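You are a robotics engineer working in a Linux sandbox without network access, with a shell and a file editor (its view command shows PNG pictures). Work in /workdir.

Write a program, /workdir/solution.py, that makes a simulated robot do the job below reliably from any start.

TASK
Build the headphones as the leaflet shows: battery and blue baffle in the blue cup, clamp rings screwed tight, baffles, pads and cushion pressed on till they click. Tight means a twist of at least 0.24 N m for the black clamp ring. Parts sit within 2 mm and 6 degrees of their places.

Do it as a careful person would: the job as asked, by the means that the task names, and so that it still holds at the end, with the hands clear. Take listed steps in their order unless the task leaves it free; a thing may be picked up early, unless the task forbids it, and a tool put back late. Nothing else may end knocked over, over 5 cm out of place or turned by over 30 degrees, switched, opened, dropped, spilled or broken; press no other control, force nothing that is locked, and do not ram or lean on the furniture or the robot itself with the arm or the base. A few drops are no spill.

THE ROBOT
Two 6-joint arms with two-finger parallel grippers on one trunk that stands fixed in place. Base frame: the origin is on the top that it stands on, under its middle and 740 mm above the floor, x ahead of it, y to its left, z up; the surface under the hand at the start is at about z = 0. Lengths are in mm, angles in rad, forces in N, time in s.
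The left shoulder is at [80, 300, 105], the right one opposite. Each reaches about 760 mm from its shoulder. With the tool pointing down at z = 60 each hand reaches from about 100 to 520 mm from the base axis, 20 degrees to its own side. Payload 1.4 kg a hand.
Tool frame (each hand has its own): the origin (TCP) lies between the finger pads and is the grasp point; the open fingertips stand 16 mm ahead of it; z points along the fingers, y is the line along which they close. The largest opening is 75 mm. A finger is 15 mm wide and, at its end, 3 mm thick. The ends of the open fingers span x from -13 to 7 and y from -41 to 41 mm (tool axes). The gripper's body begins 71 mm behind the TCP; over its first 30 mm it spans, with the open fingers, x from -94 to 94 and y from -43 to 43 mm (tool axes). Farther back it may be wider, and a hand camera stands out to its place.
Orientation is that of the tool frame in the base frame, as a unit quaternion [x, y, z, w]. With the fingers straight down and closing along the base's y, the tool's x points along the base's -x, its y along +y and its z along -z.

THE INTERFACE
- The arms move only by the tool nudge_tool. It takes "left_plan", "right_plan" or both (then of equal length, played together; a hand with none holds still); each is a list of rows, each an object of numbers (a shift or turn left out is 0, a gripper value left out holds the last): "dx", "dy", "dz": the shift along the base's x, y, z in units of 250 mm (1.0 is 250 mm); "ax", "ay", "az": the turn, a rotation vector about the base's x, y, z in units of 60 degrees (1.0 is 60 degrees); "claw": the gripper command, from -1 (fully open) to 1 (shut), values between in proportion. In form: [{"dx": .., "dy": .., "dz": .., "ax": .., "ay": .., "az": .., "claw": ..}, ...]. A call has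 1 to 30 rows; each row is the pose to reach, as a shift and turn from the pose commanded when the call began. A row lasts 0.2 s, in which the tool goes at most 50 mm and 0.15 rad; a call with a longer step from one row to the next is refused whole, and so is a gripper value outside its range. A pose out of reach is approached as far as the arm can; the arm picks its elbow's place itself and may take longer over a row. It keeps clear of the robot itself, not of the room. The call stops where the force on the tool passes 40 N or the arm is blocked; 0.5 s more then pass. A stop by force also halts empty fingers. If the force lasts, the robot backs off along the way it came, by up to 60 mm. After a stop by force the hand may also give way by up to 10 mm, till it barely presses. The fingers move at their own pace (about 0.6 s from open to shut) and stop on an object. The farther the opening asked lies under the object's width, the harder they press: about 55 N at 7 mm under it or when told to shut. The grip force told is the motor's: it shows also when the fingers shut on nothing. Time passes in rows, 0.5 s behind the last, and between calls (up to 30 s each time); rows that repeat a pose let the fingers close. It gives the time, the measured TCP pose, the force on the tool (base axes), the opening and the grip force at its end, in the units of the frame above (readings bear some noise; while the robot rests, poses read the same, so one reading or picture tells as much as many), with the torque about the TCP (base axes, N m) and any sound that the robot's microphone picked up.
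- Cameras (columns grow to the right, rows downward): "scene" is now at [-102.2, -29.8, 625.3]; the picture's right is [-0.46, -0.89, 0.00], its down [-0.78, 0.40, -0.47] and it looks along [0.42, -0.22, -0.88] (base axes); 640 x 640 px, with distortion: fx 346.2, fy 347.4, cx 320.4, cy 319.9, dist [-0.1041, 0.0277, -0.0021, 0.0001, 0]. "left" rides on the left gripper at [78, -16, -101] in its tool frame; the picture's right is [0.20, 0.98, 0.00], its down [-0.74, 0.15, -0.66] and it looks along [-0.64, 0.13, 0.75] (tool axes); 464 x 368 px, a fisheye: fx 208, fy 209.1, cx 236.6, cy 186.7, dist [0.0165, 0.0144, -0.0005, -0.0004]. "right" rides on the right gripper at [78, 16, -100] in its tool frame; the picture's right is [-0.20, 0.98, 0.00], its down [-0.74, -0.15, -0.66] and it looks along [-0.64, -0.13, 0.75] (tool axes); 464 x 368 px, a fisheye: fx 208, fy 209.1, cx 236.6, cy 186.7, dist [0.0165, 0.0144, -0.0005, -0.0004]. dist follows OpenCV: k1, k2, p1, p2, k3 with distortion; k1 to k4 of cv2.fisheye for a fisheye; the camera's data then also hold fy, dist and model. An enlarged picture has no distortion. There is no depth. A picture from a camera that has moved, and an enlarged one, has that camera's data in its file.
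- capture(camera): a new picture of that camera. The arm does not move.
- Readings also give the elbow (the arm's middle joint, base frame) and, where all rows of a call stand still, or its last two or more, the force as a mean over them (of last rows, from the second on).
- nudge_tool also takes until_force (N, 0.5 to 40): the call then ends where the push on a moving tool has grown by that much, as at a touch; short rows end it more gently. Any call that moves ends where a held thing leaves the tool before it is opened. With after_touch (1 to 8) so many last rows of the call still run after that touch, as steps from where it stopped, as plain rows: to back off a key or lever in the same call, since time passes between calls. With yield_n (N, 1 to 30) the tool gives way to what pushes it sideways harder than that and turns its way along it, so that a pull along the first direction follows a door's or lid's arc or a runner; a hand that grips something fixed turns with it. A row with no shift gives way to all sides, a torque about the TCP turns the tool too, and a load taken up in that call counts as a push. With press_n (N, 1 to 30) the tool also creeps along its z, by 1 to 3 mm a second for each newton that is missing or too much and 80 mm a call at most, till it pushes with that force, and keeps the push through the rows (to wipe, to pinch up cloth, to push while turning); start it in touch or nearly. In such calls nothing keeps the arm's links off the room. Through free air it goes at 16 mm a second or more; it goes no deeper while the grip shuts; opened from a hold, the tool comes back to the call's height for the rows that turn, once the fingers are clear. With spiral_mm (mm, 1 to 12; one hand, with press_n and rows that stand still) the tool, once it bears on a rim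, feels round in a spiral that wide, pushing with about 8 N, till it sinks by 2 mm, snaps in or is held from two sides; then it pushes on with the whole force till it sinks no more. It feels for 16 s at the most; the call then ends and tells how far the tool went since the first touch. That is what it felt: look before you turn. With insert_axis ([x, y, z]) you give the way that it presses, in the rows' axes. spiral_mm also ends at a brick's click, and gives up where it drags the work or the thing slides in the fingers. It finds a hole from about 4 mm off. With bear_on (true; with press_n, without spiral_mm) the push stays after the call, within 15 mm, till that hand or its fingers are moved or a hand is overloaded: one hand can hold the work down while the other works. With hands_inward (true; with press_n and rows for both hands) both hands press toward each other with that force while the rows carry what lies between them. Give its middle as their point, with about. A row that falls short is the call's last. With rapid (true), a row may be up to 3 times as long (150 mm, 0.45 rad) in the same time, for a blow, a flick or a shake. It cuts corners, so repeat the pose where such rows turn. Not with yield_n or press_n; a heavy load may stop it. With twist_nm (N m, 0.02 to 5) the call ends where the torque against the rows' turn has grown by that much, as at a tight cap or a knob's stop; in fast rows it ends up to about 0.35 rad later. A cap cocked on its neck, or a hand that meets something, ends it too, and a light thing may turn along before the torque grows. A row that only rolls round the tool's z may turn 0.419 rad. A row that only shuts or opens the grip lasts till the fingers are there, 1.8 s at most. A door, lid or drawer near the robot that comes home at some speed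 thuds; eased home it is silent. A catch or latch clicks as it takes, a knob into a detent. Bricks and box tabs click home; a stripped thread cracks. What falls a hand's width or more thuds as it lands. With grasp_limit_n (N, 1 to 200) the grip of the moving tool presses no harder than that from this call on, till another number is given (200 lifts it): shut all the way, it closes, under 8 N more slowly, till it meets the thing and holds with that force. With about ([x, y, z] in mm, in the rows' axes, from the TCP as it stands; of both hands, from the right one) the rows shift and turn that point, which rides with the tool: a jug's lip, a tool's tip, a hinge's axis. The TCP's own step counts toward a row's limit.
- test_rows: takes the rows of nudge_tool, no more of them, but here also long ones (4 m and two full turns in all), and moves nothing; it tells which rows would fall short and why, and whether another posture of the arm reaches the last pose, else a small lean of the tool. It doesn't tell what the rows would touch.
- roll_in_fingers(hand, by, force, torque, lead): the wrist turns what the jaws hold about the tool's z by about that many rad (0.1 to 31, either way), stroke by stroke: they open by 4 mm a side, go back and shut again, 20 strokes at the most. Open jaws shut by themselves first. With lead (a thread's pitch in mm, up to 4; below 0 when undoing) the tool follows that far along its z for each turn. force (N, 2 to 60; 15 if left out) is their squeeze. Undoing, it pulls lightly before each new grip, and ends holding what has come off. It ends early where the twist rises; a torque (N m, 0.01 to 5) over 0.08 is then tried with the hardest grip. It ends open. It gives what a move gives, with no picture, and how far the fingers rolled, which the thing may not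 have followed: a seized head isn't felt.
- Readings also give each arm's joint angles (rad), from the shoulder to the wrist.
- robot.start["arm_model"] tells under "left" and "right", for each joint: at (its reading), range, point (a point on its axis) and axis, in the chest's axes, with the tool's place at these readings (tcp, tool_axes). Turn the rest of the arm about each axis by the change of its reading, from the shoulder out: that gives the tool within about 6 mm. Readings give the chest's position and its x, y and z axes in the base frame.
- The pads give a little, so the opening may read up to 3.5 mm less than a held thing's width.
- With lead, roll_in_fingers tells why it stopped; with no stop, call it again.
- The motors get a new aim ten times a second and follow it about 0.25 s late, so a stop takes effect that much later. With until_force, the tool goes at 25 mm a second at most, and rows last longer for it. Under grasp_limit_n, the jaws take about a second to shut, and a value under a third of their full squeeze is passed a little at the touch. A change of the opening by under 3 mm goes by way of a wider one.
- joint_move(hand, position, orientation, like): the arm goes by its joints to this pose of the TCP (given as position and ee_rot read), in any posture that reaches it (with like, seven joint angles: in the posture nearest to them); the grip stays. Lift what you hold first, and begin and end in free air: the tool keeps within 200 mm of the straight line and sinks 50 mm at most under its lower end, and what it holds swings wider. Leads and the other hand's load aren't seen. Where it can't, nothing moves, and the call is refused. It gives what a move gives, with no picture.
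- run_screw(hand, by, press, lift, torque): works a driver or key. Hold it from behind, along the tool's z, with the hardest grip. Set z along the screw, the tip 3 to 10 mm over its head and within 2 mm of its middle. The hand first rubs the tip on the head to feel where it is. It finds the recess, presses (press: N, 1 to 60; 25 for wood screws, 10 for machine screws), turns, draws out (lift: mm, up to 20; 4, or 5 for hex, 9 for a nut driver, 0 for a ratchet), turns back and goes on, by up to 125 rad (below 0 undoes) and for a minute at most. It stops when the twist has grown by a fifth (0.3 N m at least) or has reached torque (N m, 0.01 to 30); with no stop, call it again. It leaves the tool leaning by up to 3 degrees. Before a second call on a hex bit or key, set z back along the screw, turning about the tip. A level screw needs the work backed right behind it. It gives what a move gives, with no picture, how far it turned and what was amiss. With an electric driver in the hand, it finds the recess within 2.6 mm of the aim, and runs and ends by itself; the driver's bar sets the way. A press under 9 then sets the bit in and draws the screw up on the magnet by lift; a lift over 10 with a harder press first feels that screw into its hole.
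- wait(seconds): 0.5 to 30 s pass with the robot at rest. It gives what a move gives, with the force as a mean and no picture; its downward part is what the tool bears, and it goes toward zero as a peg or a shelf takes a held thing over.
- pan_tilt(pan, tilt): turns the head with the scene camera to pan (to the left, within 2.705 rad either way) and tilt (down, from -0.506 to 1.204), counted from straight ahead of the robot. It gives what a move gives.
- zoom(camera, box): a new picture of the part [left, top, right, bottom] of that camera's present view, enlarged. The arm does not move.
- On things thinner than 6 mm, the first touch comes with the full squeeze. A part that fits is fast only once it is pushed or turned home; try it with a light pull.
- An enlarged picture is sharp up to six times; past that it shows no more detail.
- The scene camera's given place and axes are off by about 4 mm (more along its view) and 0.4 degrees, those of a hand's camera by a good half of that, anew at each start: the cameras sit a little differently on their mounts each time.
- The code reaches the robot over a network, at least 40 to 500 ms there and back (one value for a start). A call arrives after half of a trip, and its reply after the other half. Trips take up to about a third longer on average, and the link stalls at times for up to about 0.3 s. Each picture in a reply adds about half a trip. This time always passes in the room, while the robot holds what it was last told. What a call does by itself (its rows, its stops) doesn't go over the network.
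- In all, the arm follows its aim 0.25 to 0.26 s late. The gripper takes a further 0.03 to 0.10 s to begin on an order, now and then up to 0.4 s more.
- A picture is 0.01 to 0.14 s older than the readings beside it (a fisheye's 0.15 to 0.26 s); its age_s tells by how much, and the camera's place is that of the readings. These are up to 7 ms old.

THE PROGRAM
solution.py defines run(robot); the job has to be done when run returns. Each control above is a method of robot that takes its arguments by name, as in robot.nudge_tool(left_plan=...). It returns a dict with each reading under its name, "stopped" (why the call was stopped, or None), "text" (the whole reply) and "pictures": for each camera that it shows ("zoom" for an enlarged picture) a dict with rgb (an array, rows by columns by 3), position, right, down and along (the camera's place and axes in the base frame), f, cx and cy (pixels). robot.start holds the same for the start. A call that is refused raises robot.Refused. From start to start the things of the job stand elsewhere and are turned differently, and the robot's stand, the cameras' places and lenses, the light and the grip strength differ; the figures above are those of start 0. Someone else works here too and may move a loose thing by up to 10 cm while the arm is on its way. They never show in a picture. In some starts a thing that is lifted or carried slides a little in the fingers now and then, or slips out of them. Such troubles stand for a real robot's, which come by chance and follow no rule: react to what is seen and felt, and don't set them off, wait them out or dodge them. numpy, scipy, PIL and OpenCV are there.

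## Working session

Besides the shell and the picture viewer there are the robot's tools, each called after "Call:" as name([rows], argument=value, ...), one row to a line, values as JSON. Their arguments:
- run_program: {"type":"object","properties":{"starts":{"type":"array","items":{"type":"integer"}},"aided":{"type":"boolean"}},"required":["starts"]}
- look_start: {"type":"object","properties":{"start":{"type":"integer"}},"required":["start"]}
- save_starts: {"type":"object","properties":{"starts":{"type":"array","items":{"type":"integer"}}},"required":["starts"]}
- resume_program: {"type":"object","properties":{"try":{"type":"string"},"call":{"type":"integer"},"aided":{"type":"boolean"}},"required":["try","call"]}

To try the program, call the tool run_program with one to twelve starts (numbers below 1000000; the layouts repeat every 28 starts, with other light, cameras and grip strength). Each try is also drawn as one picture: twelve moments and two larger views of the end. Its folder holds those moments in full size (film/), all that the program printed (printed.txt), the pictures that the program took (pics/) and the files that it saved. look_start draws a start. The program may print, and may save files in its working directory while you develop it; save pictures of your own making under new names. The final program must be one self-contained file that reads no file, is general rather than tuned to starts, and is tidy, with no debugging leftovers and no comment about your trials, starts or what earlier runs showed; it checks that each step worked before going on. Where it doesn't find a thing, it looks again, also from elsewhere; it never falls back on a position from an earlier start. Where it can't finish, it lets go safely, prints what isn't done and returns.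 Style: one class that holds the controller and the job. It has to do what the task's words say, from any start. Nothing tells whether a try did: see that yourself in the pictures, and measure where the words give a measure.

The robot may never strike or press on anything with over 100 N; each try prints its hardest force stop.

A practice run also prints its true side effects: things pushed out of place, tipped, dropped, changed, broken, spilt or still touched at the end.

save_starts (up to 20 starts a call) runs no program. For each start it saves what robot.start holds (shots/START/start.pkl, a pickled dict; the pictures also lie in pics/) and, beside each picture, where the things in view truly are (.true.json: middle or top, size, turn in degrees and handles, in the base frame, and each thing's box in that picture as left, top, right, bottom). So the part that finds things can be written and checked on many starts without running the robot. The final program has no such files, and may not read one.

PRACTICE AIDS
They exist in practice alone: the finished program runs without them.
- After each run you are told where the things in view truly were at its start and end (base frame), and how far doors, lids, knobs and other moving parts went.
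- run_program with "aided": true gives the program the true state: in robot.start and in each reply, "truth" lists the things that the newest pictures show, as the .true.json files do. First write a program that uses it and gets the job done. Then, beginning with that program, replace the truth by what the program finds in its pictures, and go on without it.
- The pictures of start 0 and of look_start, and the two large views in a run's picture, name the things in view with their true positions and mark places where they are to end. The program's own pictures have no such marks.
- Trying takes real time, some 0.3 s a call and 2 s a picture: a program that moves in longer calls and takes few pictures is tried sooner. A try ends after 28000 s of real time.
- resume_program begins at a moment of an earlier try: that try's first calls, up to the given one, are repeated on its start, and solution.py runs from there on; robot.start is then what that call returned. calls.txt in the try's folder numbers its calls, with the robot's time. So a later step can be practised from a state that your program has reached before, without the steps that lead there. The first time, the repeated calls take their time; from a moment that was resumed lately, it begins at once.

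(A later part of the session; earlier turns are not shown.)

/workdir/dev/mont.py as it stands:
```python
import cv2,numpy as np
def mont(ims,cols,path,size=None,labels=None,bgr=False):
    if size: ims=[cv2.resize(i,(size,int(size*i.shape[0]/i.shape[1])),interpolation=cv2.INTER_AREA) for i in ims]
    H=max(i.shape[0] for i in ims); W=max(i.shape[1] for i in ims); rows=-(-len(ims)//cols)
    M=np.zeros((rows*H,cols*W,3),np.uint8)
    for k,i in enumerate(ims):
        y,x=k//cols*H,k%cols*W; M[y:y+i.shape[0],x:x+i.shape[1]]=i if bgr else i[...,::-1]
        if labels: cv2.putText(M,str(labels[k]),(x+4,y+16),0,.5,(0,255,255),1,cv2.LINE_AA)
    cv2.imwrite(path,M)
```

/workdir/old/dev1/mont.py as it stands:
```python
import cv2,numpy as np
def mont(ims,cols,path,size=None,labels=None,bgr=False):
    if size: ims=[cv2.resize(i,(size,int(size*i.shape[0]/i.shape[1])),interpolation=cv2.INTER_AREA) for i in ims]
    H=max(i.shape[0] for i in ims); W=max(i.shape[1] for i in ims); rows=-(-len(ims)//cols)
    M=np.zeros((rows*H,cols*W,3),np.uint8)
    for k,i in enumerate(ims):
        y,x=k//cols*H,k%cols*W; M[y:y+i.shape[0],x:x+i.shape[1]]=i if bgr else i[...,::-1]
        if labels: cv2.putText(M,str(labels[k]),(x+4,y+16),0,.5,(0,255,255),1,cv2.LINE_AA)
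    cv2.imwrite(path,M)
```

```bash
cd /workdir; cat src/80_find.py src/90_job.py
```

```text
    # ------------------------------------------------------------ finding things

    def table_points(self, low, high):
        """A grid on the board and the table between two corners, but for the cups and the leaflet."""
        points = grid(low, high)
        points[:, 2] = BOARD_TOP * on_board(self.board, points)
        x, y, _ = abs(carry(inv(self.place_pose('blue')), points) + [0, 66, 0]).T
        ahead = carry(inv(self.board), points)[:, 0]
        return points[(np.hypot(x, y - 66) > 45) & ((ahead < 160) | (y > 230))]

    def in_sight(self, view, points):
        """Which points are in a view and not behind an arm."""
        camera = view.pose[:3, 3]
        seen = in_frame(view, project(view, points), 25)
        links = np.vstack([np.vstack([skeleton(arm.chain, arm.q), carry(self.tool(arm), hand_points(0)[-26:])])
                           for arm in self.arms]) - camera
        links = links[norm(links, axis=1) > 150]
        rays, lengths = unit(points - camera), norm(points - camera, axis=1)
        for link in links:
            along = np.clip(rays @ link, 0, lengths)
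            seen &= link @ link + along * (along - 2 * rays @ link) > 40 ** 2
        seen[seen] = unblocked(view, points[seen])
        return seen

    def fit_frame(self, view, guesses):
        found = locate(view, Record(model=FRAME, symmetry=1), guesses, 25, (15, 15, 8, .01, .01, .08))
        T = found.pose
        ray = T[:3, 3] - view.pose[:3, 3]
        return pose(T[:3, 3] + ray * (BOARD_TOP - T[2, 3]) / ray[2]) @ yaw(np.arctan2(T[1, 0], T[0, 0])), found.score

    def find_frame(self):
        """Finds the headphone frame by its dark cups: first roughly, then with the arms out of the way."""
        for y in 0, -250, 250:
            whole = self.face(np.array([330., y, 0]))
            points = grid((120, -600), (520, 600)) + OVER + [0, 0, BOARD_TOP]
            spots = likely_spots(whole, CUP, points[in_frame(whole, project(whole, points))])
            for _, (point, _) in zip(range(5), spots):
                view = self.picture('scene', whole, point + [50, 0, 0], 210)
                guesses = [pose((*point[:2], BOARD_TOP)) @ yaw(angle) @ inv(PLACES[place])
                           for place in TINT for angle in (0, -.15, .15)]
                board, score = self.fit_frame(view, guesses)
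                if score > .3:
                    self.board = board
                    for arm in self.arms:
                        self.park(arm)
                    view = self.picture('scene', self.face(board[:3, 3]), board[:3, 3], 160)
                    self.board, score = self.fit_frame(view, [board])
                    if score > .6:
                        self.doubt[30:, 30:] = spread(1, 1, .01)
                        return
                    break
        self.board = None
        raise Setback('the headphone frame is not to be seen')

    def guesses(self, kind, point):
        """The ways in which a part may lie at a point: flat, or tipped over a near edge of the board."""
        tips = [np.eye(4)]
        for angle in np.arange(4) * pi / 2:
            out, axis = (self.board @ yaw(angle))[:3, :2].T
            if np.diff(on_board(self.board, point + np.outer([-kind.radius - 6, 14], out)) * 1) < 0:
                tips += [pose(turn=axis * np.arctan(slope / kind.radius)) for slope in (5, 10, 17)]
        turns = np.arange(12 // kind.symmetry or 1) * pi / 6
        return [self.rest(kind, pose(point) @ tip @ yaw(angle) @ pose(turn=(0, lean, 0)) @ pose(-kind.middle))
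                for tip in tips for angle in turns for lean in kind.leans]

    def missing(self, name):
        return sum(step[0] == name for step in self.steps) - sum(part.name == name for part in self.loose)

    def note(self, name, T, merit):
        """Enters a part that was seen, unless better ones were seen in its place or of its kind."""
        kind = KINDS[name]
        part = Record(name=name, kind=kind, pose=T, merit=merit, sure=False)
        rivals = [other for other in self.loose if norm(middle(other) - middle(part)) < max(kind.slim, other.kind.slim)]
        if all(other.merit < merit for other in rivals):
            self.loose = [other for other in self.loose if not any(other is rival for rival in rivals)] + [part]
            if self.missing(name) < 0:
                self.drop(min((other for other in self.loose if other.name == name), key=lambda other: other.merit))

    def drop(self, part):
        self.loose = [other for other in self.loose if other is not part]

    def search(self, view, points):
        """Notes the parts that a view shows at some points.  Tells which of the points it shows."""
        seen = self.in_sight(view, points)
        for name, kind in KINDS.items():
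            spots = likely_spots(view, kind, points[seen] + [0, 0, .8 * kind.height], self.board)
            for _, (point, likeness) in zip(range(3 * (name in dict(self.steps))), spots):
                if any(norm(middle(part) - point) < part.kind.slim + 8 and part.merit > 1.45 for part in self.loose):
                    continue
                found = locate(view, kind, self.guesses(kind, point), kind.radius / 3 + 5, (5, 5, 5, .05, .05, .2))
                T = found.pose
                for _ in range(2):
                    ray = T[:3, 3] - view.pose[:3, 3]
                    T = pose(ray * (self.rest(kind, T) - T)[2, 3] / ray[2]) @ T
                if found.score > .3 and found.score + likeness > 1.15:
                    self.note(name, T, found.score + likeness)
        return seen

    def survey(self, wanted):
        """Looks for the parts: from the head, then with the hands where the head can't see and, if one of the
        wanted kind is still missing, everywhere."""
        for arm in self.arms:
            self.park(arm)
        points = self.table_points((-70, self.board[1, 3] - 500), (660, self.board[1, 3] + 500))
        whole, unseen = self.face(self.board[:3, 3]), np.ones(len(points), bool)
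        for x, y in product((-220, 80), (-300, 0, 300)):
            unseen &= ~self.search(self.picture('scene', whole, carry(self.board, np.array([x, y, 0])), 230), points)
        for todo, names in (unseen, list(KINDS)), (np.ones(len(points), bool), [wanted]):
            todo &= (points[:, 0] > -20) & (points[:, 0] < 620) & (abs(points[:, 1] - self.board[1, 3]) < 450)
            while todo.sum() > 150 and any(self.missing(name) > 0 for name in names):
                few = points[todo][::todo.sum() // 300 + 1]
                point = few[np.exp(-(norm(few[:, None] - few, axis=-1) / 90) ** 2).sum(1).argmax()]
                gap = norm(points - point, axis=1)
                todo &= gap > 50
                try:
                    arm = self.hover(self.arms, point, (110, 150))
                except Setback:
                    self.recover()
                else:
                    todo[gap < 220] &= ~self.search(self.look(arm), points[gap < 220]) | (gap[gap < 220] > 170)

    # ------------------------------------------------------------ handling

    def choose(self, name, place):
        """The part for a place: one that already lies there, else the one on that side."""
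        if self.missing(name) > 0:
            self.survey(name)
        parts = [part for part in self.loose if part.name == name]
        if not parts:
            raise Setback(f'no {name} is to be seen')
        return max(parts, key=lambda part: (self.lies_at(part, place), middle(part)[1] * PLACES[place][1, 3]))

    def approach(self, part, goal):
        """Brings a hand over a part.  Returns the grip to take, the part's pose as seen, and the pose at which it
        has to be set down on its way (None if that grip takes it to its goal)."""
        for _ in range(4):
            options, stop = self.options(part.kind, part.pose, goal, part), None
            if not options and not part.sure:
                self.see(self.hover(self.arms, middle(part), (65, 100)), part)
                continue
            if not options:
                stop = self.stopover(part, goal)
                options = self.options(part.kind, part.pose, pose((0, 0, 1.5)) @ stop, part)
            option = self.travel(options, 75)
            seen = self.see(option.arm, part)
            T = part.pose @ option.hold
            if norm(change(option.pose, T) * LEVER) < 30:
                if self.strain(option.arm, T[None], 35, option.width + 10, part)[0] < option.pick + 1.5:
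                    return option, seen, stop
        raise Setback(f'no sure grip on the {part.name}')

    def pick(self, part, option, seen):
        """Takes up a part from just over it, after one more look."""
        arm, kind = option.arm, part.kind
        T = seen @ option.hold
        above = carry(seen, kind.skin)[:, 2].max() - carry(T, TIP)[2] + 8
        self.glide(arm, backed_off(T, above), 12, option.width + 10)
        seen = self.see(arm, part)
        if norm(change(T, seen @ option.hold) * LEVER) > 12:
            raise Setback(f'the {part.name} has moved')
        self.glide(arm, seen @ option.hold, 4)
        self.settle(arm, seen @ option.hold)
        self.jaws(arm, 0)
        arm.part, arm.held, arm.width, part.sure = part, inv(self.tool(arm)) @ seen, option.width, False
        self.feel(arm)
        self.glide(arm, pose((0, 0, 22)) @ self.tool(arm), 7)
        self.feel(arm)
        T = self.tool(arm) @ arm.held
        view = self.look(arm, carry(T, kind.middle), kind.radius + 12)
        found = locate(view, kind, [T], 5, (1.5, 1.5, 1.5, .04, .04, .04))
        if found.score > .35:
            arm.held = inv(self.tool(arm)) @ found.pose

    def bring(self, arm, goal, rise):
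        """Carries the part in a hand to rise mm over a pose."""
        poses = goal @ symmetries(arm.part.kind) @ inv(arm.held)
        self.travel(self.ranked(arm, poses, self.strain(arm, poses, rise, arm.width + 3, arm.part, True), rise))
        self.feel(arm)

    def let_go(self, arm):
        """Opens the fingers a little, draws them off the part and opens them fully."""
        part, arm.part = arm.part, None
        part.pose = self.tool(arm) @ arm.held
        self.relax(arm)
        self.jaws(arm, arm.width + 5)
        self.glide(arm, backed_off(self.tool(arm), 38), 8)
        self.jaws(arm, 75)
        return part

    def set_down(self, arm, goal):
        kind = arm.part.kind
        self.bring(arm, goal, 15)
        self.check_hold(arm, self.look(arm, carry(self.tool(arm) @ arm.held, kind.middle), kind.radius + 12))
        self.glide(arm, aligned(kind, goal, self.tool(arm) @ arm.held) @ inv(arm.held), 3)
        self.let_go(arm)

    def put_aside(self, arm):
        """Sets the part in a hand down on a free spot of the board."""
        part = arm.part
        part.pose = self.tool(arm) @ arm.held
        lean = min(part.kind.leans, key=lambda lean: abs(lean - tilt(part.pose)))
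        goals = np.array([self.rest(part.kind, pose(spot) @ yaw(k * pi / 3) @ pose(turn=(0, lean, 0))
                                    @ pose(-part.kind.middle)) for spot in self.free_spots(part)[:60] for k in range(6)])
        costs = self.strain(arm, pose((0, 0, 1.5)) @ goals @ inv(arm.held), 20, arm.width + 10, part)
        self.set_down(arm, goals[(costs + np.arange(len(goals)) / 200).argmin()])

    def press(self, arm, T):
        """Presses down at a tool pose, ever harder, till something clicks."""
        for force in 8, 14, 20, 26:
            if not self.clicked:
                self.follow(arm, self.trace(arm, [T] * 3), push=force)

    def insert(self, arm, place):
        """Seats the part in a hand.  While it is seen to stay proud or aside, lifts it and allows for that drift."""
        kind, drift = arm.part.kind, np.zeros(3)
        self.bring(arm, self.place_pose(place) @ kind.seat, kind.entry + 12)
        self.glide(arm, pose((0, 0, kind.entry + 6)) @ self.sight(arm, place, 1), 3)
        T = self.sight(arm, place, .5)
        for tolerance in 1.1, 1.2, 1.3, 1.5, 1.7:
            self.clicked, T = False, pose(-drift) @ T
            if place == 'band':             # the cushion's thick side, which hangs lower, is led by the band
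                for shift in (-2, 0, 29), (-2, 0, 22), (1.5, 0, 21):
                    self.glide(arm, pose(shift) @ T, 2)
                self.wiggle(arm, T, 21, 12)
                self.glide(arm, pose((0, 0, -2)) @ T, 2)
            else:
                self.wiggle(arm, T, kind.entry + 3.5, kind.proud - 3)
            self.doubt[30:, 30:] += spread(.7, .7, .004)
            if kind.clicks:
                self.press(arm, self.tool(arm))
                if self.clicked:
                    return
            T = self.sight(arm, place, .5)
            off = change(T @ arm.held, self.tool(arm) @ arm.held)[:3]
            if not kind.clicks and max(norm(off[:2]), off[2] - kind.proud) < tolerance:
                return
            drift = np.clip(drift + off * [.7, .7, 0], -2.5, 2.5)
            self.glide(arm, pose((0, 0, kind.entry + 6) - drift) @ T, 3)
        self.put_aside(arm)
        raise Setback('a part does not go into its place')

    def assemble(self, name, place):
        """Brings a part to its place, by way of a stopover if no one grip can, and checks that it sits there."""
        kind = KINDS[name]
        for _ in range(5):
            arm = next((arm for arm in self.arms if arm.part), None)
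            if arm is None:
                part = self.choose(name, place)
                if self.lies_at(part, place) and self.examine(self.hover(self.arms, middle(part)), part, place):
                    break
                option, seen, stop = self.approach(part, self.place_pose(place) @ kind.seat)
                arm = option.arm
                self.pick(part, option, seen)
                if stop is not None:
                    self.set_down(arm, stop)
                    continue
            self.insert(arm, place)
            part = self.let_go(arm)
            if self.examine(arm, part, place):
                break
        else:
            raise Setback(f'the {name} does not get to its place')
        self.drop(part)
        if place != 'band' and kind.seat[2, 3] > 20:
            seated = shifted(kind.model, kind.seat[:3, 3], kind.clicks)
            self.models[place] = shape(*self.models[place].solids, *seated)

    # ------------------------------------------------------------ screwing

    def ring_poses(self, arm, place):
        """Upright tool poses round the ring of a cup, 0.1 rad apart, in the order in which they screw it down."""
        ring = self.place_pose(place) @ KINDS['ring'].seat
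        outward = np.arctan2(*(ring[:2, 3] - arm.chain.base)[::-1])
        grip = grip_pose(pose((0, 0, 7)), 0)
        return np.array([pose(ring[:3, 3]) @ yaw(outward - angle) @ grip for angle in np.arange(-13, 14) * .1])

    def grip_ring(self, arm, place):
        """Brings the open fingers to the beginning of a stroke and shuts them on the ring."""
        self.forget(arm, .7)
        self.fix(arm, self.look(arm, carry(self.place_pose(place), OVER), 60), place)
        poses = self.ring_poses(arm, place)
        self.glide(arm, poses[0], 5, 64)
        self.settle(arm, poses[0])
        self.jaws(arm, 0, 25)
        if abs(arm.opening - 53) > 4:
            raise Setback('the clamp ring is not between the fingers')
        self.follow(arm, self.trace(arm, poses[[0, 0]]), push=10)
        return poses

    def screw(self, place):
        """Runs the ring of a cup down, bearing on it so that its baffle stays clicked in, and tightens it."""
        arm = min(self.arms, key=lambda arm: norm(self.place_pose(place)[:2, 3] - arm.chain.base))
        self.travel([Record(arm=arm, pose=self.ring_poses(arm, place)[0], rise=25)], 64)
        self.clicked, stiff = True, False
        for _ in range(9):
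            poses = self.grip_ring(arm, place)
            if stiff:                       # the proof: a slow short turn has to meet the full twist
                path = self.trace(arm, [moved(poses[0], change(poses[0], poses[1]) * .4 * k) for k in range(1, 21)])
                tight = self.follow(arm, path, push=10, twist_nm=PROOF_TWIST)
            else:
                tight = self.follow(arm, self.trace(arm, poses[1:]), push=10, twist_nm=RUN_TWIST)
            done, stiff = stiff and tight, tight
            self.doubt[30:, 30:] += spread(.7, .7, .008)
            self.press(arm, self.tool(arm))
            self.relax(arm)
            self.jaws(arm, 64)
            if done and self.clicked:
                break
            here = norm(change(poses, self.tool(arm))[:, 3:], axis=1).argmin()
            self.follow(arm, self.trace(arm, pose((0, 0, 3)) @ poses[here::-1]))
        else:
            raise Setback('a clamp ring does not get tight')
        self.glide(arm, pose((0, 0, 35)) @ self.tool(arm), 8)
        self.anchor(arm)

    # ------------------------------------------------------------ the job

    def recover(self):
        """After a setback: lets go of what isn't properly held, and draws low hands up."""
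        for part in self.loose:
            part.sure = False
        for arm in self.arms:
            if arm.part and abs(arm.opening + 1 - arm.width) > 5:
                part, arm.part = arm.part, None
                part.pose = self.rest(part.kind, self.tool(arm) @ arm.held)
            if not arm.part and arm.opening < 70:
                self.jaws(arm, arm.opening + 8)
            if carry(self.tool(arm), TIP)[2] < 70:
                self.call('nudge_tool', **{arm.name + '_plan': [{'dz': k * .032} for k in range(1, 6)]})
                arm.adrift = True
            if arm.adrift:
                self.anchor(arm)

    def attempt(self, action, *arguments):
        """Does a step, anew after each setback."""
        self.shunned = []
        for tries_left in range(7, -1, -1):
            try:
                if tries_left < 7:
                    self.recover()
                return action(*arguments)
            except Setback:
                if not tries_left:
                    raise

    def prepare(self):
        if self.board is None:
            for arm in self.arms:
                self.anchor(arm)
            self.find_frame()
        for arm in self.arms:
            if not arm.calibrated:
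                self.calibrate(arm)
        self.survey(self.steps[0][0])

    def withdraw(self):
        for arm in self.arms:
            if arm.part:
                self.put_aside(arm)
        for arm in self.arms:
            self.park(arm)

    def do_steps(self):
        while self.steps:
            name, place = self.steps[0]
            if name == 'screw':
                self.attempt(self.screw, place)
            else:
                self.attempt(self.assemble, name, place)
            self.steps.pop(0)

    def build(self):
        try:
            self.attempt(self.prepare)
            self.do_steps()
            print('The headphones are built.')
        except Setback as setback:
            print(f'Gave up, as {setback}.  Not done:', ', '.join(f'{name} ({place})' for name, place in self.steps))
        try:
            self.recover()
            if self.board is not None:
                self.attempt(self.withdraw)
        except Setback as setback:
            print(f'The hands are not drawn back, as {setback}.')


def run(robot):
    HeadphoneBuilder(robot).build()
```

```bash
cd /workdir; cat dev/lab.py dev/lg dev/vm.py dev/ed.py dev/stub.py; cat solution.py; ls dev
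```

```text
from core import *
import time,traceback
NAMES={'battery':'battery','module':'module','felt':'felt','blue baffle':'blue baffle','red baffle':'red baffle','driver':'driver','grille':'grille','clamp':'ring','ear pad':'pad','cushion':'cushion'}
D6=np.array([1,1,1,57.3,57.3,57.3])
def kind_of(t): return next((n for k,n in NAMES.items() if k in t['name']),None)
def true_pose(t):
    n=kind_of(t); return pose(t['centre'])@yaw(np.radians(t['yaw'])+(pi/2 if n=='cushion' else 0))@pose(-KINDS[n].middle)
class Base(HeadphoneBuilder):
    def __init__(s,robot):
        s.start_log(robot); super().__init__(robot)
    def start_log(s,robot):
        s.log=[]; s.views=[]; s.truth=robot.start.get('truth'); s.n=int(os.getcwd().split('start')[-1].split('_')[0]); s.f=open('log.txt','w'); s.tag=''
    def p(s,*a): print('[%d %.0f]'%(len(s.log),s.readings['time_s']),*a,file=s.f,flush=True)
    def call(s,c,**k):
        r=super().call(c,**k)
        if r.get('truth'): s.truth=r['truth']
        s.log.append(dict(c=c,k=k,r={a:b for a,b in r.items() if a!='pictures'},q=[a.q for a in s.arms],aim=[a.aim for a in s.arms]))
        known=('taken','time_s','left_','right_','chest','head','text','pictures','truth','stopped')
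        ex={a:b for a,b in r.items() if not a.startswith(known) and 'joints allow' not in a and 'times; it has' not in a}
        if c!='test_rows' and (ex or r.get('stopped')): s.p('  !',c,r.get('stopped'),ex)
        if c=='test_rows' and 'fall short' in r['text']: s.p('  ! test',r['text'][:160])
        return r
    def picture(s,camera,view,point=None,radius=None):
        v=super().picture(camera,view,point,radius); v.i=len(s.log); v.raw=v.lens['rgb']; s.last_view=v
        arm=[a for a in s.arms if a.name==camera]
        s.views.append(dict(i=v.i,cam=camera,pose=v.pose,lens={k:x for k,x in v.lens.items() if k!='rgb'},tag=s.tag,point=point,qs=[a.q for a in s.arms],error=s.error,truth=s.truth,**(dict(q=arm[0].q,tool=s.tool(arm[0]),mount=arm[0].mount,opening=arm[0].opening,held=arm[0].held) if arm else {})))
        return v
    def show(s,v,items,tag=''): cv2.imwrite('v%03d_%s.jpg'%(v.i,tag),drawv(v,items,1,v.rgb.shape[0]!=640)[...,::-1],[1,88])
    def save(s): pickle.dump(dict(log=s.log,views=s.views,board=s.board,error=s.error,doubt=s.doubt,chains=[a.chain for a in s.arms]),open('data.pkl','wb'))

def loadrun(name):
    d='/workdir/runs/'+name; D=Record(**pickle.load(open(d+'/data.pkl','rb'))); D.dir=d; D.n=int(name.split('start')[-1].split('_')[0]); return D
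def getv(D,m):
    f=sorted(glob.glob(D.dir+'/pics/*.png'),key=lambda f:int(os.path.basename(f).split('_')[0]))[-len(D.views):][[x['i'] for x in D.views].index(m['i'])]; raw=cv2.imread(f)[...,::-1].copy()
    v=Record(**m); v.raw=raw; v.lens=dict(v.lens,rgb=raw); v.rgb=cv2.GaussianBlur(raw.astype(np.float32),(0,0),.7); v.blockers=[]; v.softened={}
    if 'tool' in m: v.blockers=[lambda p:hand_distance(carry(inv(m['tool']),p),m['opening'])-.6]
    return v

STATE=('error','doubt','arms','board','loose','models','steps','clicked','shunned')
class Lab(Base):
    """the real program with logging, pictures and checkpoints"""
    stop_at=None
    @classmethod
    def make(cls,robot):
        if robot.start['time_s']<1: return cls(robot)
        b=cls.__new__(cls); b.start_log(robot); b.robot=robot
        fs=glob.glob('/workdir/runs/*_start%d/ck/*.pkl'%b.n); f=min(fs,key=lambda f:(round(abs(float(os.path.basename(f)[:-4])-robot.start['time_s']),1),-os.path.getmtime(f)))
        st=pickle.load(open(f,'rb')); robot.start.setdefault('pictures',{})['scene']=st.pop('scene'); b.__dict__.update(st); b.read(robot.start); b.p('resumed',f,b.steps[:1]); b.resumed=True
        for p in b.loose: p.kind=KINDS[p.name]
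        return b
    def ck(s):
        os.makedirs('ck',exist_ok=True); st={k:getattr(s,k) for k in STATE}; st['scene']={'position':s.robot.start['pictures']['scene']['position']}
        pickle.dump(st,open('ck/%.1f.pkl'%s.readings['time_s'],'wb'))
    def attempt(s,action,*a):
        if action.__name__=='prepare' and getattr(s,'resumed',0): return
        if s.stop_at is not None and len(STEPS)-len(s.steps)>=s.stop_at and a: raise Setback('stop_at')
        if a: s.call('wait',seconds=.5); s.ck()
        s.p('STEP',action.__name__,*a,'cpu %.0f'%time.process_time()); s.tag=str(a[0] if a else '')
        def act(*a):
            try: return action(*a)
            except Setback as e: s.p('SETBACK',e,[f.name for f in traceback.extract_tb(e.__traceback__)][2:-1]); raise
        return super().attempt(act,*a)
    def near(s,name,p,r=60): return [(t['centre'],t['tilt']) for t in s.truth or [] if kind_of(t)==name and norm(np.array(t['centre'][:2])-p[:2])<r]
    def fit_frame(s,v,g): r=super().fit_frame(v,g); s.p('frame',r[0][:2,3],'%.2f %.2f'%(np.degrees(np.arctan2(r[0][1,0],r[0][0,0])),r[1])); return r
    def survey(s,w):
        n=len(s.views); super().survey(w); s.p('survey',len(s.views)-n,'views; missing',{k:s.missing(k) for k in KINDS if s.missing(k)},[(p.name,round(float(p.merit),2)) for p in s.loose if p.merit<1.4])
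    def find_fingers(s,arm): m=arm.mount; r=super().find_fingers(arm); s.p('fingers',arm.name,r,change(m,arm.mount)[:3],'%.2f'%LAST[0].score); return r
    def fix(s,arm,v,place):
        T=inv(s.place_pose(place))@s.tool(arm); r=super().fix(arm,v,place); d=change(T,inv(s.place_pose(place))@s.tool(arm))*D6
        s.p(' fix',place,r,'%.2f'%LAST[0].score,d[:3].round(1),'%.1f'%norm(d[3:]),'F',(s.error[30:]*[1,1,57.3]).round(1))
        if not arm.part: s.show(v,[(s.models[place],s.place_pose(place))],'fix')
        return r
    def see(s,arm,part):
        P=part.pose; n=len(s.views); s.first=None
        try: r=super().see(arm,part); s.p(' see',part.name,arm.name,'%.2f'%LAST[0].score,(change(P,r)*D6).round(1),'tilt %.0f'%np.degrees(tilt(r)),'dz %.1f'%(r-s.rest(part.kind,r))[2,3]); s.show(s.last_view,[(part.kind.model,r)],'see'); return r
        except Setback: s.p(' see FAILED',part.name,middle(part),s.near(part.name,middle(part),150)); raise
    def approach(s,part,goal):
        o,seen,stop=r=super().approach(part,goal); s.p(' option',o.arm.name,'cost %.1f pick %.1f pitch %.2f'%(o.cost,o.pick,tilt(o.hold@pose(turn=(pi,0,0)))),'at',middle(part).round(),'stop',None if stop is None else stop[:3,3].round()); return r
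    def pick(s,part,o,seen):
        super().pick(part,o,seen); a=o.arm; s.p(' held %.2f'%LAST[0].score,(change(inv(o.hold),a.held)*D6).round(1),a.opening); s.show(s.last_view,[(part.kind.model,s.tool(a)@a.held)],'held')
    def check_hold(s,arm,v):
        H=arm.held; super().check_hold(arm,v)
        if arm.held is not H: s.p(' SLID',(change(H,arm.held)*D6).round(1))
    def sight(s,arm,place,share):
        try: T=super().sight(arm,place,share); s.p(' off',(change(T@arm.held,s.tool(arm)@arm.held)*D6).round(1)); return T
        finally: v=s.last_view; v.blockers=v.blockers[:1]; s.show(v,[(s.models[place],s.place_pose(place)),(arm.part.kind.model,s.tool(arm)@arm.held)],'sight')
    def examine(s,arm,part,place):
        r=super().examine(arm,part,place); K=part.kind; S=aligned(K,s.place_pose(place)@K.seat,part.pose)
        s.p('EXAMINE',part.name,r,'%.2f'%LAST[0].score,(change(S,part.pose)*D6).round(1),s.near(part.name,S[:3,3])); s.show(s.last_view,[(K.model,part.pose)],'exam'); return r
    def grip_ring(s,arm,place):
        r=super().grip_ring(arm,place); s.p(' ring',arm.name,arm.opening,[(t['name'][:6],t['centre'],t['yaw']) for t in s.truth or [] if ('clamp' in t['name'] or 'baffle' in t['name']) and norm(np.array(t['centre'][:2])-s.place_pose(place)[:2,3])<30]); return r
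    def follow(s,arm,path,*a,**k):
        q=arm.q; r=super().follow(arm,path,*a,**k)
        if 'twist_nm' in k: s.p(' stroke',k['twist_nm'],r,'dq6 %.2f'%(arm.q[5]-q[5]),s.readings[arm.name+'_torque'],s.readings[arm.name+'_force'])
        return r
import core
LAST=[None]; _fit=core.fit
def _logged(*a,**k): LAST[0]=_fit(*a,**k); return LAST[0]
core.fit=_logged
def lab_run(robot,stop_at=None,cls=Lab):
    b=cls.make(robot); b.stop_at=stop_at
    try: b.build()
    except Exception: b.p(traceback.format_exc()[-1200:])
    finally:
        b.p('END cpu %.0f'%time.process_time(),b.steps[:1]); b.save(); robot.pan_tilt(pan=2.5,tilt=-.5)
#!/bin/bash
grep -v "${2:- fix True\|place cost}" /workdir/runs/$1*/log.txt | sed 's/\.0,/,/g; s/\.0)/)/g; s/\.0]/]/g; s/  */ /g; s/\. / /g; s/\[ /[/g' | cut -c1-${3:-200}
import sys,glob,cv2; sys.path.insert(0,'/workdir/dev')
from mont import mont
d=sys.argv[1]; pats=sys.argv[2].split(','); cols=int(sys.argv[3]) if len(sys.argv)>3 else 4; size=int(sys.argv[4]) if len(sys.argv)>4 else 380
fs=[f for p in pats for f in sorted(glob.glob('/workdir/runs/%s/v%s*.jpg'%(d,p)))]
mont([cv2.imread(f) for f in fs],cols,'/tmp/a.png',size=size,labels=[f.split('/')[-1][:-4] for f in fs],bgr=True)
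def sub(f,a,b,n=1):
    f='/workdir/src/'+f if '/' not in f else '/workdir/'+f
    s=open(f).read(); assert s.count(a)>=1,(f,a); open(f,'w').write(s.replace(a,b) if n==0 else s.replace(a,b,n))
def between(f,a,b,new):
    f='/workdir/src/'+f if '/' not in f else '/workdir/'+f
    s=open(f).read(); i=s.index(a); j=s.index(b,i+1) if b else len(s); open(f,'w').write(s[:i]+new+s[j:])
import os,sys; os.environ['OMP_NUM_THREADS']=os.environ['OPENBLAS_NUM_THREADS']='1'; sys.path.insert(0,'/workdir/dev')
from lab import lab_run
def run(robot): lab_run(robot)
import os,sys; os.environ['OMP_NUM_THREADS']=os.environ['OPENBLAS_NUM_THREADS']='1'; sys.path.insert(0,'/workdir/dev')
from lab import lab_run
def run(robot): lab_run(robot)
__pycache__
core.py
ed.py
exp20.py
exp27.py
lab.py
lg
mont.py
seated.py
stub.py
truths.py
tsurvey.py
vm.py
```

```bash
cd /workdir; dev/lg 028_start46 'XXXX' 170 | awk '/STEP assemble pad blue/{f=1} f' | head -120
```

```text
[713 1268] STEP assemble pad blue cpu 78
[717 1276] see pad right 0.74 [1.3 0.1 0.6 0.2 -0.2 -0 ] tilt 0 dz 0.7
[717 1276] option right cost 1.3 pick 0.5 pitch 0.00 at [436 -49 27.] stop None
[719 1278] see pad right 0.69 [-0.6 0.6 0.5 0 0.1 0 ] tilt 0 dz 0.5
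[725 1285] held 0.63 [-1 -0.6 0.9 -0.4 0.9 0.2] 17.5
[728 1289] fix blue True 0.60 [-1.4 0.8 -0.4] 0.2 F [-0.1 -0.1 1 ]
[728 1289] off [-2 0.2 18.2 -0.3 -0.1 0 ]
[730 1291] fix blue True 0.60 [0.2 0.5 -0 ] 0.1 F [-0.2 -0.2 1 ]
[730 1291] off [-1.5 0.3 11.7 -0.2 0 -0 ]
[732 1302] ! nudge_tool None {'heard': 'snap'}
[737 1307] fix blue False 0.66 [0 0 0.] 0.0 F [-0.2 -0.2 1 ]
[737 1307] EXAMINE pad True 0.53 [0.3 0.1 1 0.1 -0.1 -0 ] [([287, -170, 53], 0)]
[738 1309] STEP assemble pad red cpu 80
[741 1312] see pad right 0.69 [-1.4 -2.1 0.3 0.1 -0.2 0 ] tilt 0 dz 0.4
[741 1312] option right cost 0.9 pick 0.0 pitch 0.00 at [427 -417 27.] stop None
[743 1314] see pad right 0.72 [0.1 -0.2 0.6 -0 -0.1 0 ] tilt 0 dz 0.6
[749 1321] held 0.60 [-1 0.8 -1.1 0.5 0.4 -0.3] 16.6
[752 1324] fix red True 0.69 [-1.8 -0.2 0.3] 0.8 F [1 0.9 1.8]
[752 1324] off [-3.2 0.5 18.6 0.2 0.2 0 ]
[754 1326] fix red True 0.70 [0.1 0.3 0 ] 0.0 F [1 0.8 1.8]
[754 1326] off [-0.1 0.6 12.1 0 0.1 -0 ]
[756 1337] ! nudge_tool None {'heard': 'snap'}
[761 1342] fix red False 0.48 [0 0 0.] 0.0 F [1 0.8 1.8]
[761 1342] EXAMINE pad True 0.45 [-0.4 -0.3 1 -0.1 -0.1 -0 ] [([291, -302, 53], 0)]
[762 1344] STEP assemble cushion band cpu 81
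[765 1349] see cushion right 0.63 [-2.6 -7.4 2.1 0.4 6.8 1.5] tilt 0 dz 1.6
[768 1353] see cushion right 0.83 [1.6 2.4 1.7 -0 0 0.4] tilt 0 dz 1.7
[768 1353] option right cost 6.3 pick 4.7 pitch 0.40 at [501 -603 28.] stop None
[770 1355] see cushion right 0.80 [-0.3 0.4 2.3 0 -0 0.2] tilt 0 dz 2.3
[776 1362] held 0.48 [-5.5 -1.3 -3.2 4.1 -1 1.5] 19.5
[780 1372] fix band False 0.84 [0 0 0.] 0.0 F [1 0.8 1.8]
[780 1372] SETBACK the place of the cushion is not to be made out ['insert', 'sight']
[783 1374] fix band False 0.79 [0 0 0.] 0.0 F [1 0.8 1.8]
[783 1374] SETBACK the place of the cushion is not to be made out ['insert', 'sight']
[786 1375] fix band True 0.79 [0.5 -3.6 0.4] 1.0 F [0.1 2.5 2.8]
[786 1375] off [-2.7 -2.6 44.7 1 -0.2 -1.3]
[788 1378] fix band False 0.81 [0 0 0.] 0.0 F [0.1 2.5 2.8]
[788 1378] off [-2.3 -1.3 44.4 1.2 -0.6 -0.8]
[799 1410] fix band False 0.43 [0 0 0.] 0.0 F [0.1 2.5 2.8]
[799 1410] off [-1.8 7.8 39.7 4.9 -1.7 -0.7]
[811 1447] fix band False 0.51 [0 0 0.] 0.0 F [0.1 2.5 2.8]
[811 1447] off [-1.1 9.4 39.7 6 -1 -0.8]
[823 1485] fix band False 0.50 [0 0 0.] 0.0 F [0.1 2.5 2.8]
[823 1485] off [-0.3 12.5 40.6 6 -1.1 -0.3]
[835 1523] fix band False 0.40 [0 0 0.] 0.0 F [0.1 2.5 2.8]
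[835 1523] off [-1.4 13 39.8 6.4 -1 -0.5]
[847 1562] fix band False 0.39 [0 0 0.] 0.0 F [0.1 2.5 2.8]
[847 1562] off [-1.1 13 40.1 6.6 -0.9 -0.4]
[856 1579] SETBACK a part does not go into its place []
[860 1583] see FAILED cushion [456.63 -392.44 67.49] [([469, -430, 27], 90)]
[860 1583] SETBACK the cushion is not where it was ['approach', 'approach', 'see']
[863 1591] see cushion right 0.81 [0.5 -1.9 -0.6 -0.7 -0.2 -0.3] tilt 89 dz -0.4
[867 1614] see cushion right 0.92 [-0.9 0.4 1.3 0.3 1.9 0.2] tilt 91 dz 0.5
[867 1614] option right cost 5.2 pick 0.7 pitch 1.57 at [471 -434 27.] stop [356 -501 10.]
[869 1615] see cushion right 0.91 [0.3 0.7 -1.6 -0.3 -0.6 0.1] tilt 91 dz -1.2
[874 1622] held 0.93 [0.4 0.2 -0.3 -0.7 -0 0.4] 30.2
[877 1626] SLID [0.2 0 2.1 0.5 2.4 -0.1]
[886 1644] see cushion right 0.63 [-4.2 -4 -1.2 -5.1 -0.5 0.7] tilt 46 dz -0.9
[886 1644] option right cost 3.9 pick 3.1 pitch 0.20 at [351 -503 27.] stop None
[888 1646] see cushion right 0.57 [3 1.1 1.3 0.2 -1 -0 ] tilt 45 dz 1.4
[892 1652] held 0.49 [0.3 -1.1 0.3 2.5 0.8 -0.8] 19.3
[895 1657] fix band True 0.89 [-0.6 6.2 -0.4] 0.3 F [0.7 -2.1 2.3]
[895 1657] off [-2.9 4 30.3 0.1 0.4 0.1]
[897 1658] SLID [0.1 0.1 0.9 0.5 0.3 -0.5]
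[897 1658] fix band True 0.90 [-0 2.2 -0.4] 0.0 F [0.8 -3.2 2.2]
[897 1658] off [-1.7 0.9 24.2 -0.1 1.1 0.5]
[907 1679] SLID [-0.2 -0.2 0.1 0.3 0.7 0.3]
[907 1679] fix band False 0.37 [0 0 0.] 0.0 F [0.8 -3.2 2.2]
[907 1679] off [-3.4 -3.8 -5.2 -0.1 1.3 0 ]
[918 1703] fix band False 0.37 [0 0 0.] 0.0 F [0.8 -3.2 2.2]
[918 1703] off [-3.6 -1.8 -5 -0.8 1.3 0.5]
[929 1729] SLID [0.4 1.2 0.3 -2 0.3 -0.8]
[929 1729] fix band False 0.69 [0 0 0.] 0.0 F [0.8 -3.2 2.2]
[929 1729] off [-2.5 0.6 20.4 0.9 -2.5 1.4]
[940 1752] SLID [-0.3 0.5 -0.4 -1.3 0.1 0.5]
[940 1752] fix band True 0.78 [1.9 -0.9 0.3] 0.0 F [-0.8 -2.6 2.3]
[940 1752] off [-6.8 -2.8 15.2 0 0.3 0 ]
[951 1777] fix band True 0.68 [1.2 -1.2 0.2] 0.3 F [-1.6 -2.3 2.6]
[951 1777] off [-0.4 1.2 21.1 0.3 -1 -0.1]
[960 1791] SETBACK a part does not go into its place []
[963 1793] see cushion right 0.68 [-2.7 1.3 -1.1 0.1 -0 0.1] tilt 0 dz -0.4
[963 1793] option right cost 0.6 pick 0.1 pitch 0.00 at [455 -396 28.] stop None
[965 1795] see cushion right 0.62 [0.3 -0.2 0.4 0 0 -0.1] tilt 0 dz 0.4
[970 1801] held 0.53 [-0.3 1.2 0.8 0.3 -0.6 -3.7] 19.2
[973 1805] fix band True 0.82 [-1.6 0.4 0.1] 0.3 F [-0.6 -2.9 2.9]
[973 1805] off [-5.1 1.1 26.7 -0 0.8 -0.4]
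[975 1807] fix band True 0.78 [-0.4 1.3 -0.2] 0.2 F [-0.4 -3.5 3.1]
[975 1807] off [0.1 0.4 27.5 0 -0.1 -0.3]
[985 1826] fix band True 0.45 [-0.8 1.2 -0.1] 0.1 F [0.2 -4.3 3.1]
[985 1826] off [-2 -3.8 -4.5 -1.4 0.4 -0.1]
[996 1850] fix band False 0.31 [0 0 0.] 0.0 F [0.2 -4.3 3.1]
[996 1850] off [-0.7 -2.2 -4.9 -1.2 0.8 0.2]
[1007 1873] fix band False 0.33 [0 0 0.] 0.0 F [0.2 -4.3 3.1]
[1007 1873] off [-0.6 -2 -4.9 -1.1 0.8 0.1]
[1018 1896] fix band False 0.34 [0 0 0.] 0.0 F [0.2 -4.3 3.1]
[1018 1896] off [-0.8 -1.1 -5 -1.3 1.3 0.2]
[1029 1919] fix band False 0.35 [0 0 0.] 0.0 F [0.2 -4.3 3.1]
[1029 1919] off [-0.6 -1.6 -4.8 -1.2 1.1 0.1]
[1033 1928] SLID [-0.4 1 0.8 -1.4 0.1 -0.9]
[1038 1936] SETBACK a part does not go into its place []
[1041 1938] see cushion right 0.65 [-1.7 -0.1 0.1 -0.1 -0.1 -0.2] tilt 0 dz 0.1
[1041 1938] option right cost 0.7 pick 0.1 pitch 0.00 at [457 -398 28.] stop None
[1043 1940] see cushion right 0.64 [-0 -0.3 0.3 -0 0 -0.2] tilt 0 dz 0.3
[1049 1947] held 0.62 [-0.1 1.4 1.4 0.5 0.2 -4 ] 19.4
[1052 1951] fix band True 0.93 [-1.8 -2 0.3] 0.1 F [1.6 -2.7 3.2]
[1052 1951] off [-3.8 -2.4 27.3 0.2 0.9 -0.2]
[1054 1953] fix band True 0.95 [-0 -0.1 0.1] 0.1 F [1.6 -2.6 3.1]
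[1054 1953] off [-2.1 -1.4 24.7 0.2 0.6 -0 ]
[1064 1972] fix band False 0.33 [0 0 0.] 0.0 F [1.6 -2.6 3.1]
[1064 1972] off [-2 -4.5 -5.4 -0.9 0.5 0 ]
[1075 1996] fix band False 0.35 [0 0 0.] 0.0 F [1.6 -2.6 3.1]
[1075 1996] off [-2.3 -3.5 -4.8 -1.4 1 0.4]
[1086 2020] fix band False 0.39 [0 0 0.] 0.0 F [1.6 -2.6 3.1]
[1086 2020] off [-2 -1.2 -5 -1.1 1.6 0.4]
[1097 2044] fix band True 0.40 [-0.5 -2 0 ] 0.4 F [2.1 -1.5 3.5]
[1097 2044] off [-2.5 -3 -5 -1 1.2 -0.1]
[1108 2068] fix band False 0.38 [0 0 0.] 0.0 F [2.1 -1.5 3.5]
[1108 2068] off [-2.6 -1.5 -5.3 -1.1 1.6 0.3]
[1112 2076] SLID [-0.2 0.9 0.1 -1.6 0 -0.4]
[1117 2084] SETBACK a part does not go into its place []
```

```bash
cd /workdir; dev/lg 028_start48 'XXXX' 190 | awk '/STEP assemble ring red/{f=1} f' | head -120
```

```text
[379 683] STEP assemble ring red cpu 61
[382 687] see ring right 0.75 [-4.5 -0.1 -2.1 -0.1 0.6 -0 ] tilt 0 dz -1.9
[382 687] option right cost 0.1 pick 0.0 pitch 0.00 at [378 -365 20.] stop None
[384 689] see ring right 0.82 [0.4 0.4 -1.8 -0 -0 0 ] tilt 0 dz -1.8
[388 695] held 0.73 [-0.6 -0.2 0.4 1.2 0.1 -0.2] 52.3
[391 700] fix red True 0.91 [0.5 -0.5 0.1] 0.1 F [0 -0.9 -0.7]
[391 700] off [0.5 -2 23.8 0.1 0.2 0 ]
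[393 702] fix red True 0.89 [0.1 -0.2 0.1] 0.0 F [0 -0.9 -0.7]
[393 702] off [-0.7 -0.9 18.9 0 0 0 ]
[396 715] fix red True 0.87 [0.6 0.2 0.4] 0.1 F [-0.3 -1 -0.7]
[396 715] off [0 0.1 3.3 0.1 0.1 0 ]
[401 721] fix red True 0.95 [-0.3 1.6 -0.2] 0.1 F [-0.3 -1.5 -0.7]
[401 721] EXAMINE ring True 0.77 [0 -0 3.4 0 -0 -0 ] [([287, -102, 50], 0)]
[402 723] STEP screw red cpu 63
[405 727] fix red True 0.85 [0 -1.1 -0.6] 0.2 F [-0.4 -1.3 -0.7]
[410 735] ring right 52.8 [('red ba', [286, -102, 40], -60), ('black ', [286, -102, 50], -56)]
[411 740] stroke 0.4 False dq6 2.32 [-0.07, 0.05, 0.1] [4.2, 4.7, 7.9]
[415 749] fix red True 0.84 [0.6 -0.7 -0.4] 0.3 F [-0.6 -1.1 -1 ]
[420 755] ring right 53.2 [('red ba', [287, -102, 40], -60), ('black ', [287, -102, 49], 156)]
[421 761] stroke 0.4 False dq6 2.32 [-0.04, 0.09, 0.08] [3.3, 3.4, 8.7]
[425 769] fix red True 0.84 [-0.3 0.2 -0.2] 0.2 F [-0.5 -1.1 -0.9]
[430 776] ring right 52.4 [('red ba', [287, -101, 40], -61), ('black ', [287, -101, 48], 7)]
[431 782] stroke 0.4 False dq6 2.33 [-0.18, 0.11, 0.08] [3.1, 2.6, 7.5]
[435 790] fix red True 0.83 [-0 0.1 -0.3] 0.2 F [-0.5 -1.2 -0.9]
[440 796] ring right 52.1 [('red ba', [286, -102, 40], -61), ('black ', [286, -102, 48], -141)]
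[441 802] stroke 0.4 False dq6 2.33 [0.03, 0.02, 0.09] [2, 1.7, 8.1]
[445 810] fix red True 0.82 [0.4 -0.7 -0.5] 0.3 F [-0.6 -0.9 -1.1]
[450 817] ring right 52.7 [('red ba', [287, -101, 40], -61), ('black ', [287, -101, 47], 71)]
[451 824] stroke 0.4 False dq6 2.30 [0.07, -0.1, 0.18] [2, 2.8, 7.8]
[455 832] fix red True 0.86 [-0.7 0.7 -0.1] 0.3 F [-0.3 -1.1 -0.8]
[459 837] ring right 53.3 [('red ba', [286, -102, 40], -66), ('black ', [286, -102, 47], -76)]
[460 842] ! nudge_tool stopped in row 11 (right hand): the torque grew by the amount asked; the commanded pose is now the measured one {}
[460 842] stroke 0.4 True dq6 0.78 [-0.07, 0.17, -0.09] [0.3, 0.5, 0.7]
[464 847] fix red True 0.87 [-1.2 -0.1 -0.3] 0.2 F [0.3 -0.9 -0.6]
[469 854] ring right 52.7 [('red ba', [288, -102, 40], -89), ('black ', [288, -102, 47], -113)]
[470 855] ! nudge_tool stopped in row 3 (right hand): the torque grew by the amount asked; the commanded pose is now the measured one {}
[470 855] stroke 0.35 True dq6 0.02 [-0.06, 0.06, -0.08] [1.5, 0.4, -0.9]
[475 862] STEP assemble ring blue cpu 65
[481 874] see ring left 0.79 [3 -2.3 -1.1 0 0.2 0 ] tilt 0 dz -1.1
[481 874] option left cost 0.4 pick 0.3 pitch 0.00 at [241 347 20.] stop None
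[483 876] see ring left 0.77 [-0.2 -0.1 -1.1 -0 0 0 ] tilt 0 dz -1.1
[489 884] held 0.79 [-0.6 0.1 -1.1 -0.6 -0.3 -0.2] 52.8
[492 891] fix blue True 0.84 [2.8 1.2 0.2] 1.1 F [-1 -0.6 0.5]
[492 891] off [3.3 3.2 24.7 -0 0.1 0 ]
[494 893] fix blue True 0.88 [0.1 0.1 0.2] 0.1 F [-1 -0.6 0.5]
[494 893] off [0 2.1 18.2 0.5 -0.1 0 ]
[497 906] fix blue True 0.90 [-0.5 -0.4 0.4] 0.1 F [-0.7 -0.4 0.4]
[497 906] off [0 0.1 3.4 0 -0 -0 ]
[502 912] fix blue True 0.91 [-0.8 -1.4 -0.3] 0.1 F [-0.6 -0 0.2]
[502 912] EXAMINE ring True 0.78 [0 -0 3.4 -0 -0 0 ] [([286, 30, 50], 0)]
[503 914] STEP screw blue cpu 66
[506 918] fix blue True 0.85 [-0.8 0.1 0.5] 0.1 F [-0.4 0 0.2]
[510 924] ring left 52.6 [('blue b', [286, 30, 40], -104), ('black ', [286, 30, 50], 155)]
[511 930] stroke 0.4 False dq6 -2.36 [0.27, 0.26, 0.1] [3.2, -4.7, 10.6]
[515 938] fix blue True 0.84 [-0.3 0.1 -0 ] 0.1 F [-0.3 -0 0.1]
[519 944] ring left 53.0 [('blue b', [287, 30, 40], -104), ('black ', [287, 30, 49], 6)]
[520 950] stroke 0.4 False dq6 -2.36 [-0.08, -0.03, 0.03] [2, -1.5, 7.8]
[524 958] fix blue True 0.83 [-0.1 0.2 0 ] 0.1 F [-0.2 -0.1 0.2]
[529 964] ring left 53.1 [('blue b', [287, 30, 40], -104), ('black ', [287, 30, 48], -142)]
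[530 970] stroke 0.4 False dq6 -2.37 [0, -0.04, 0.1] [1.4, -2.6, 8.3]
[534 979] fix blue True 0.82 [-0 -0.3 0 ] 0.1 F [-0.3 0.1 0.1]
[539 985] ring left 52.7 [('blue b', [286, 31, 40], -104), ('black ', [286, 31, 48], 69)]
[540 991] stroke 0.4 False dq6 -2.36 [-0.01, -0.04, 0.1] [0.7, -0.9, 8.8]
[544 1000] fix blue True 0.82 [0.4 -0.3 0.6] 0.1 F [-0.5 0.3 0.1]
[549 1006] ring left 52.3 [('blue b', [286, 31, 40], -104), ('black ', [286, 31, 47], -79)]
[550 1013] stroke 0.4 False dq6 -2.34 [0.2, 0.13, 0.18] [2.8, -4.4, 9.4]
[554 1022] fix blue True 0.86 [-0.1 -0.7 0.1] 0.2 F [-0.5 0.6 -0.1]
[559 1028] ring left 52.6 [('blue b', [286, 31, 40], -111), ('black ', [286, 31, 47], 133)]
[560 1031] ! nudge_tool stopped in row 7 (left hand): the torque grew by the amount asked; the commanded pose is now the measured one {}
[560 1031] stroke 0.4 True dq6 -0.47 [-0.1, 0.01, -0.1] [1.1, -2.2, 1.3]
[564 1035] fix blue True 0.83 [-0.2 0.4 0.1] 0.1 F [-0.4 0.4 -0 ]
[569 1041] ring left 52.7 [('blue b', [287, 31, 40], -124), ('black ', [287, 31, 47], 107)]
[570 1044] ! nudge_tool stopped in row 7 (left hand): the torque grew by the amount asked; the commanded pose is now the measured one {}
[570 1044] stroke 0.35 True dq6 -0.17 [-0.06, 0.06, -0.06] [1.9, -2.3, 1.2]
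[575 1051] STEP assemble pad blue cpu 68
[578 1054] see pad left 0.82 [0 -0.9 -1.9 -0.1 -0.3 -0 ] tilt 0 dz -1.6
[578 1054] option left cost 1.0 pick 0.1 pitch 0.00 at [425 160 27.] stop None
[580 1056] see pad left 0.78 [0.2 -1.4 -1.5 0 0 0 ] tilt 0 dz -1.5
[586 1063] held 0.69 [0.6 0.7 1.2 -0.5 0.5 -0.2] 18.1
[589 1068] fix blue True 0.67 [1.2 -0 0.2] 0.3 F [-0.9 0.5 0.2]
[589 1068] off [1.1 0.7 17.1 0.3 0.4 0 ]
[591 1070] fix blue True 0.64 [0.1 0 -0 ] 0.1 F [-1 0.5 0.2]
[591 1070] off [0.1 1.5 10.6 0.4 0.4 0 ]
[593 1081] ! nudge_tool None {'heard': 'snap'}
[598 1087] fix blue False 0.00 [0 0 0.] 0.0 F [-1 0.5 0.2]
[598 1087] EXAMINE pad True 0.82 [0.6 0.8 0 -0 -0 -0 ] [([286, 31, 53], 0)]
[599 1089] STEP assemble pad red cpu 70
[604 1099] see pad right 0.76 [-4.1 0.6 -3.3 -0.1 -0 0 ] tilt 0 dz -3.3
[604 1099] option right cost 0.9 pick 0.0 pitch 0.00 at [414 -235 27.] stop None
[606 1101] see pad right 0.75 [0.1 1 -2.9 0 0 -0 ] tilt 0 dz -2.9
[610 1106] held 0.69 [-1.3 -0.5 -1.3 -0.1 0.5 0.3] 18.3
[613 1110] fix red True 0.68 [-1.9 0.4 0.8] 0.6 F [-0.2 0.8 0.8]
[613 1110] off [-2.6 0.8 18 0.2 0.2 0 ]
[615 1112] fix red True 0.60 [-1 1 0.5] 0.2 F [0.1 0.7 1 ]
[615 1112] off [-1.1 -0.6 12 -0.3 0.1 -0 ]
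[617 1123] ! nudge_tool None {'heard': 'snap'}
[622 1130] fix red True 0.67 [-0.2 1 0.1] 0.1 F [0.1 0.1 1.1]
[622 1130] EXAMINE pad True 0.68 [-0 0.3 0 -0 0 0 ] [([290, -101, 53], 0)]
[623 1132] STEP assemble cushion band cpu 71
[626 1138] see cushion right 0.52 [-4 -2.3 -2.2 -1 -0.1 -0.2] tilt 1 dz -2.7
[626 1138] option right cost 3.0 pick 0.5 pitch 0.20 at [462 -373 28.] stop None
[628 1140] see cushion right 0.66 [0.8 2.3 -2.8 1.1 -0.5 -0.1] tilt 0 dz -2.0
[632 1145] held 0.59 [-1.3 0.7 -2.1 -1.9 -0.3 0.3] 19.0
[636 1154] fix band True 0.83 [0.4 -3.3 0.2] 0.6 F [-0.4 1.2 1.7]
[636 1154] off [-0.2 -3.8 29.8 0.1 -0.2 -0.5]
[638 1156] fix band True 0.79 [0 -0.2 0.5] 0.1 F [-0.5 1.3 1.7]
[638 1156] off [-0.5 0.2 29.2 0.3 -0.4 0.2]
[644 1171] ! nudge_tool None {'heard': 'snap'}
[649 1178] fix band True 0.90 [-0.2 -0.1 0.2] 0.1 F [-0.3 1.3 1.7]
[649 1178] EXAMINE cushion True 0.75 [-0.5 -0.3 -0 -0 -0 -0.7] [([462, -31, 28], 0)]
[651 1181] STEP withdraw cpu 73
[654 1190] END cpu 73 []
```

```bash
cd /workdir; ls runs/028_start46/v7[6-9]* runs/028_start46/v89* runs/028_start46/v90*; rm -f /tmp/a.png; python3 dev/vm.py 028_start46 770,776,780,786,799,895,897,907 4 440
```

```text
runs/028_start46/v761_exam.jpg
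runs/028_start46/v761_fix.jpg
runs/028_start46/v765_see.jpg
runs/028_start46/v768_see.jpg
runs/028_start46/v770_see.jpg
runs/028_start46/v776_held.jpg
runs/028_start46/v780_sight.jpg
runs/028_start46/v783_sight.jpg
runs/028_start46/v786_sight.jpg
runs/028_start46/v788_sight.jpg
runs/028_start46/v799_sight.jpg
runs/028_start46/v892_held.jpg
runs/028_start46/v895_sight.jpg
runs/028_start46/v897_sight.jpg
runs/028_start46/v907_sight.jpg
```

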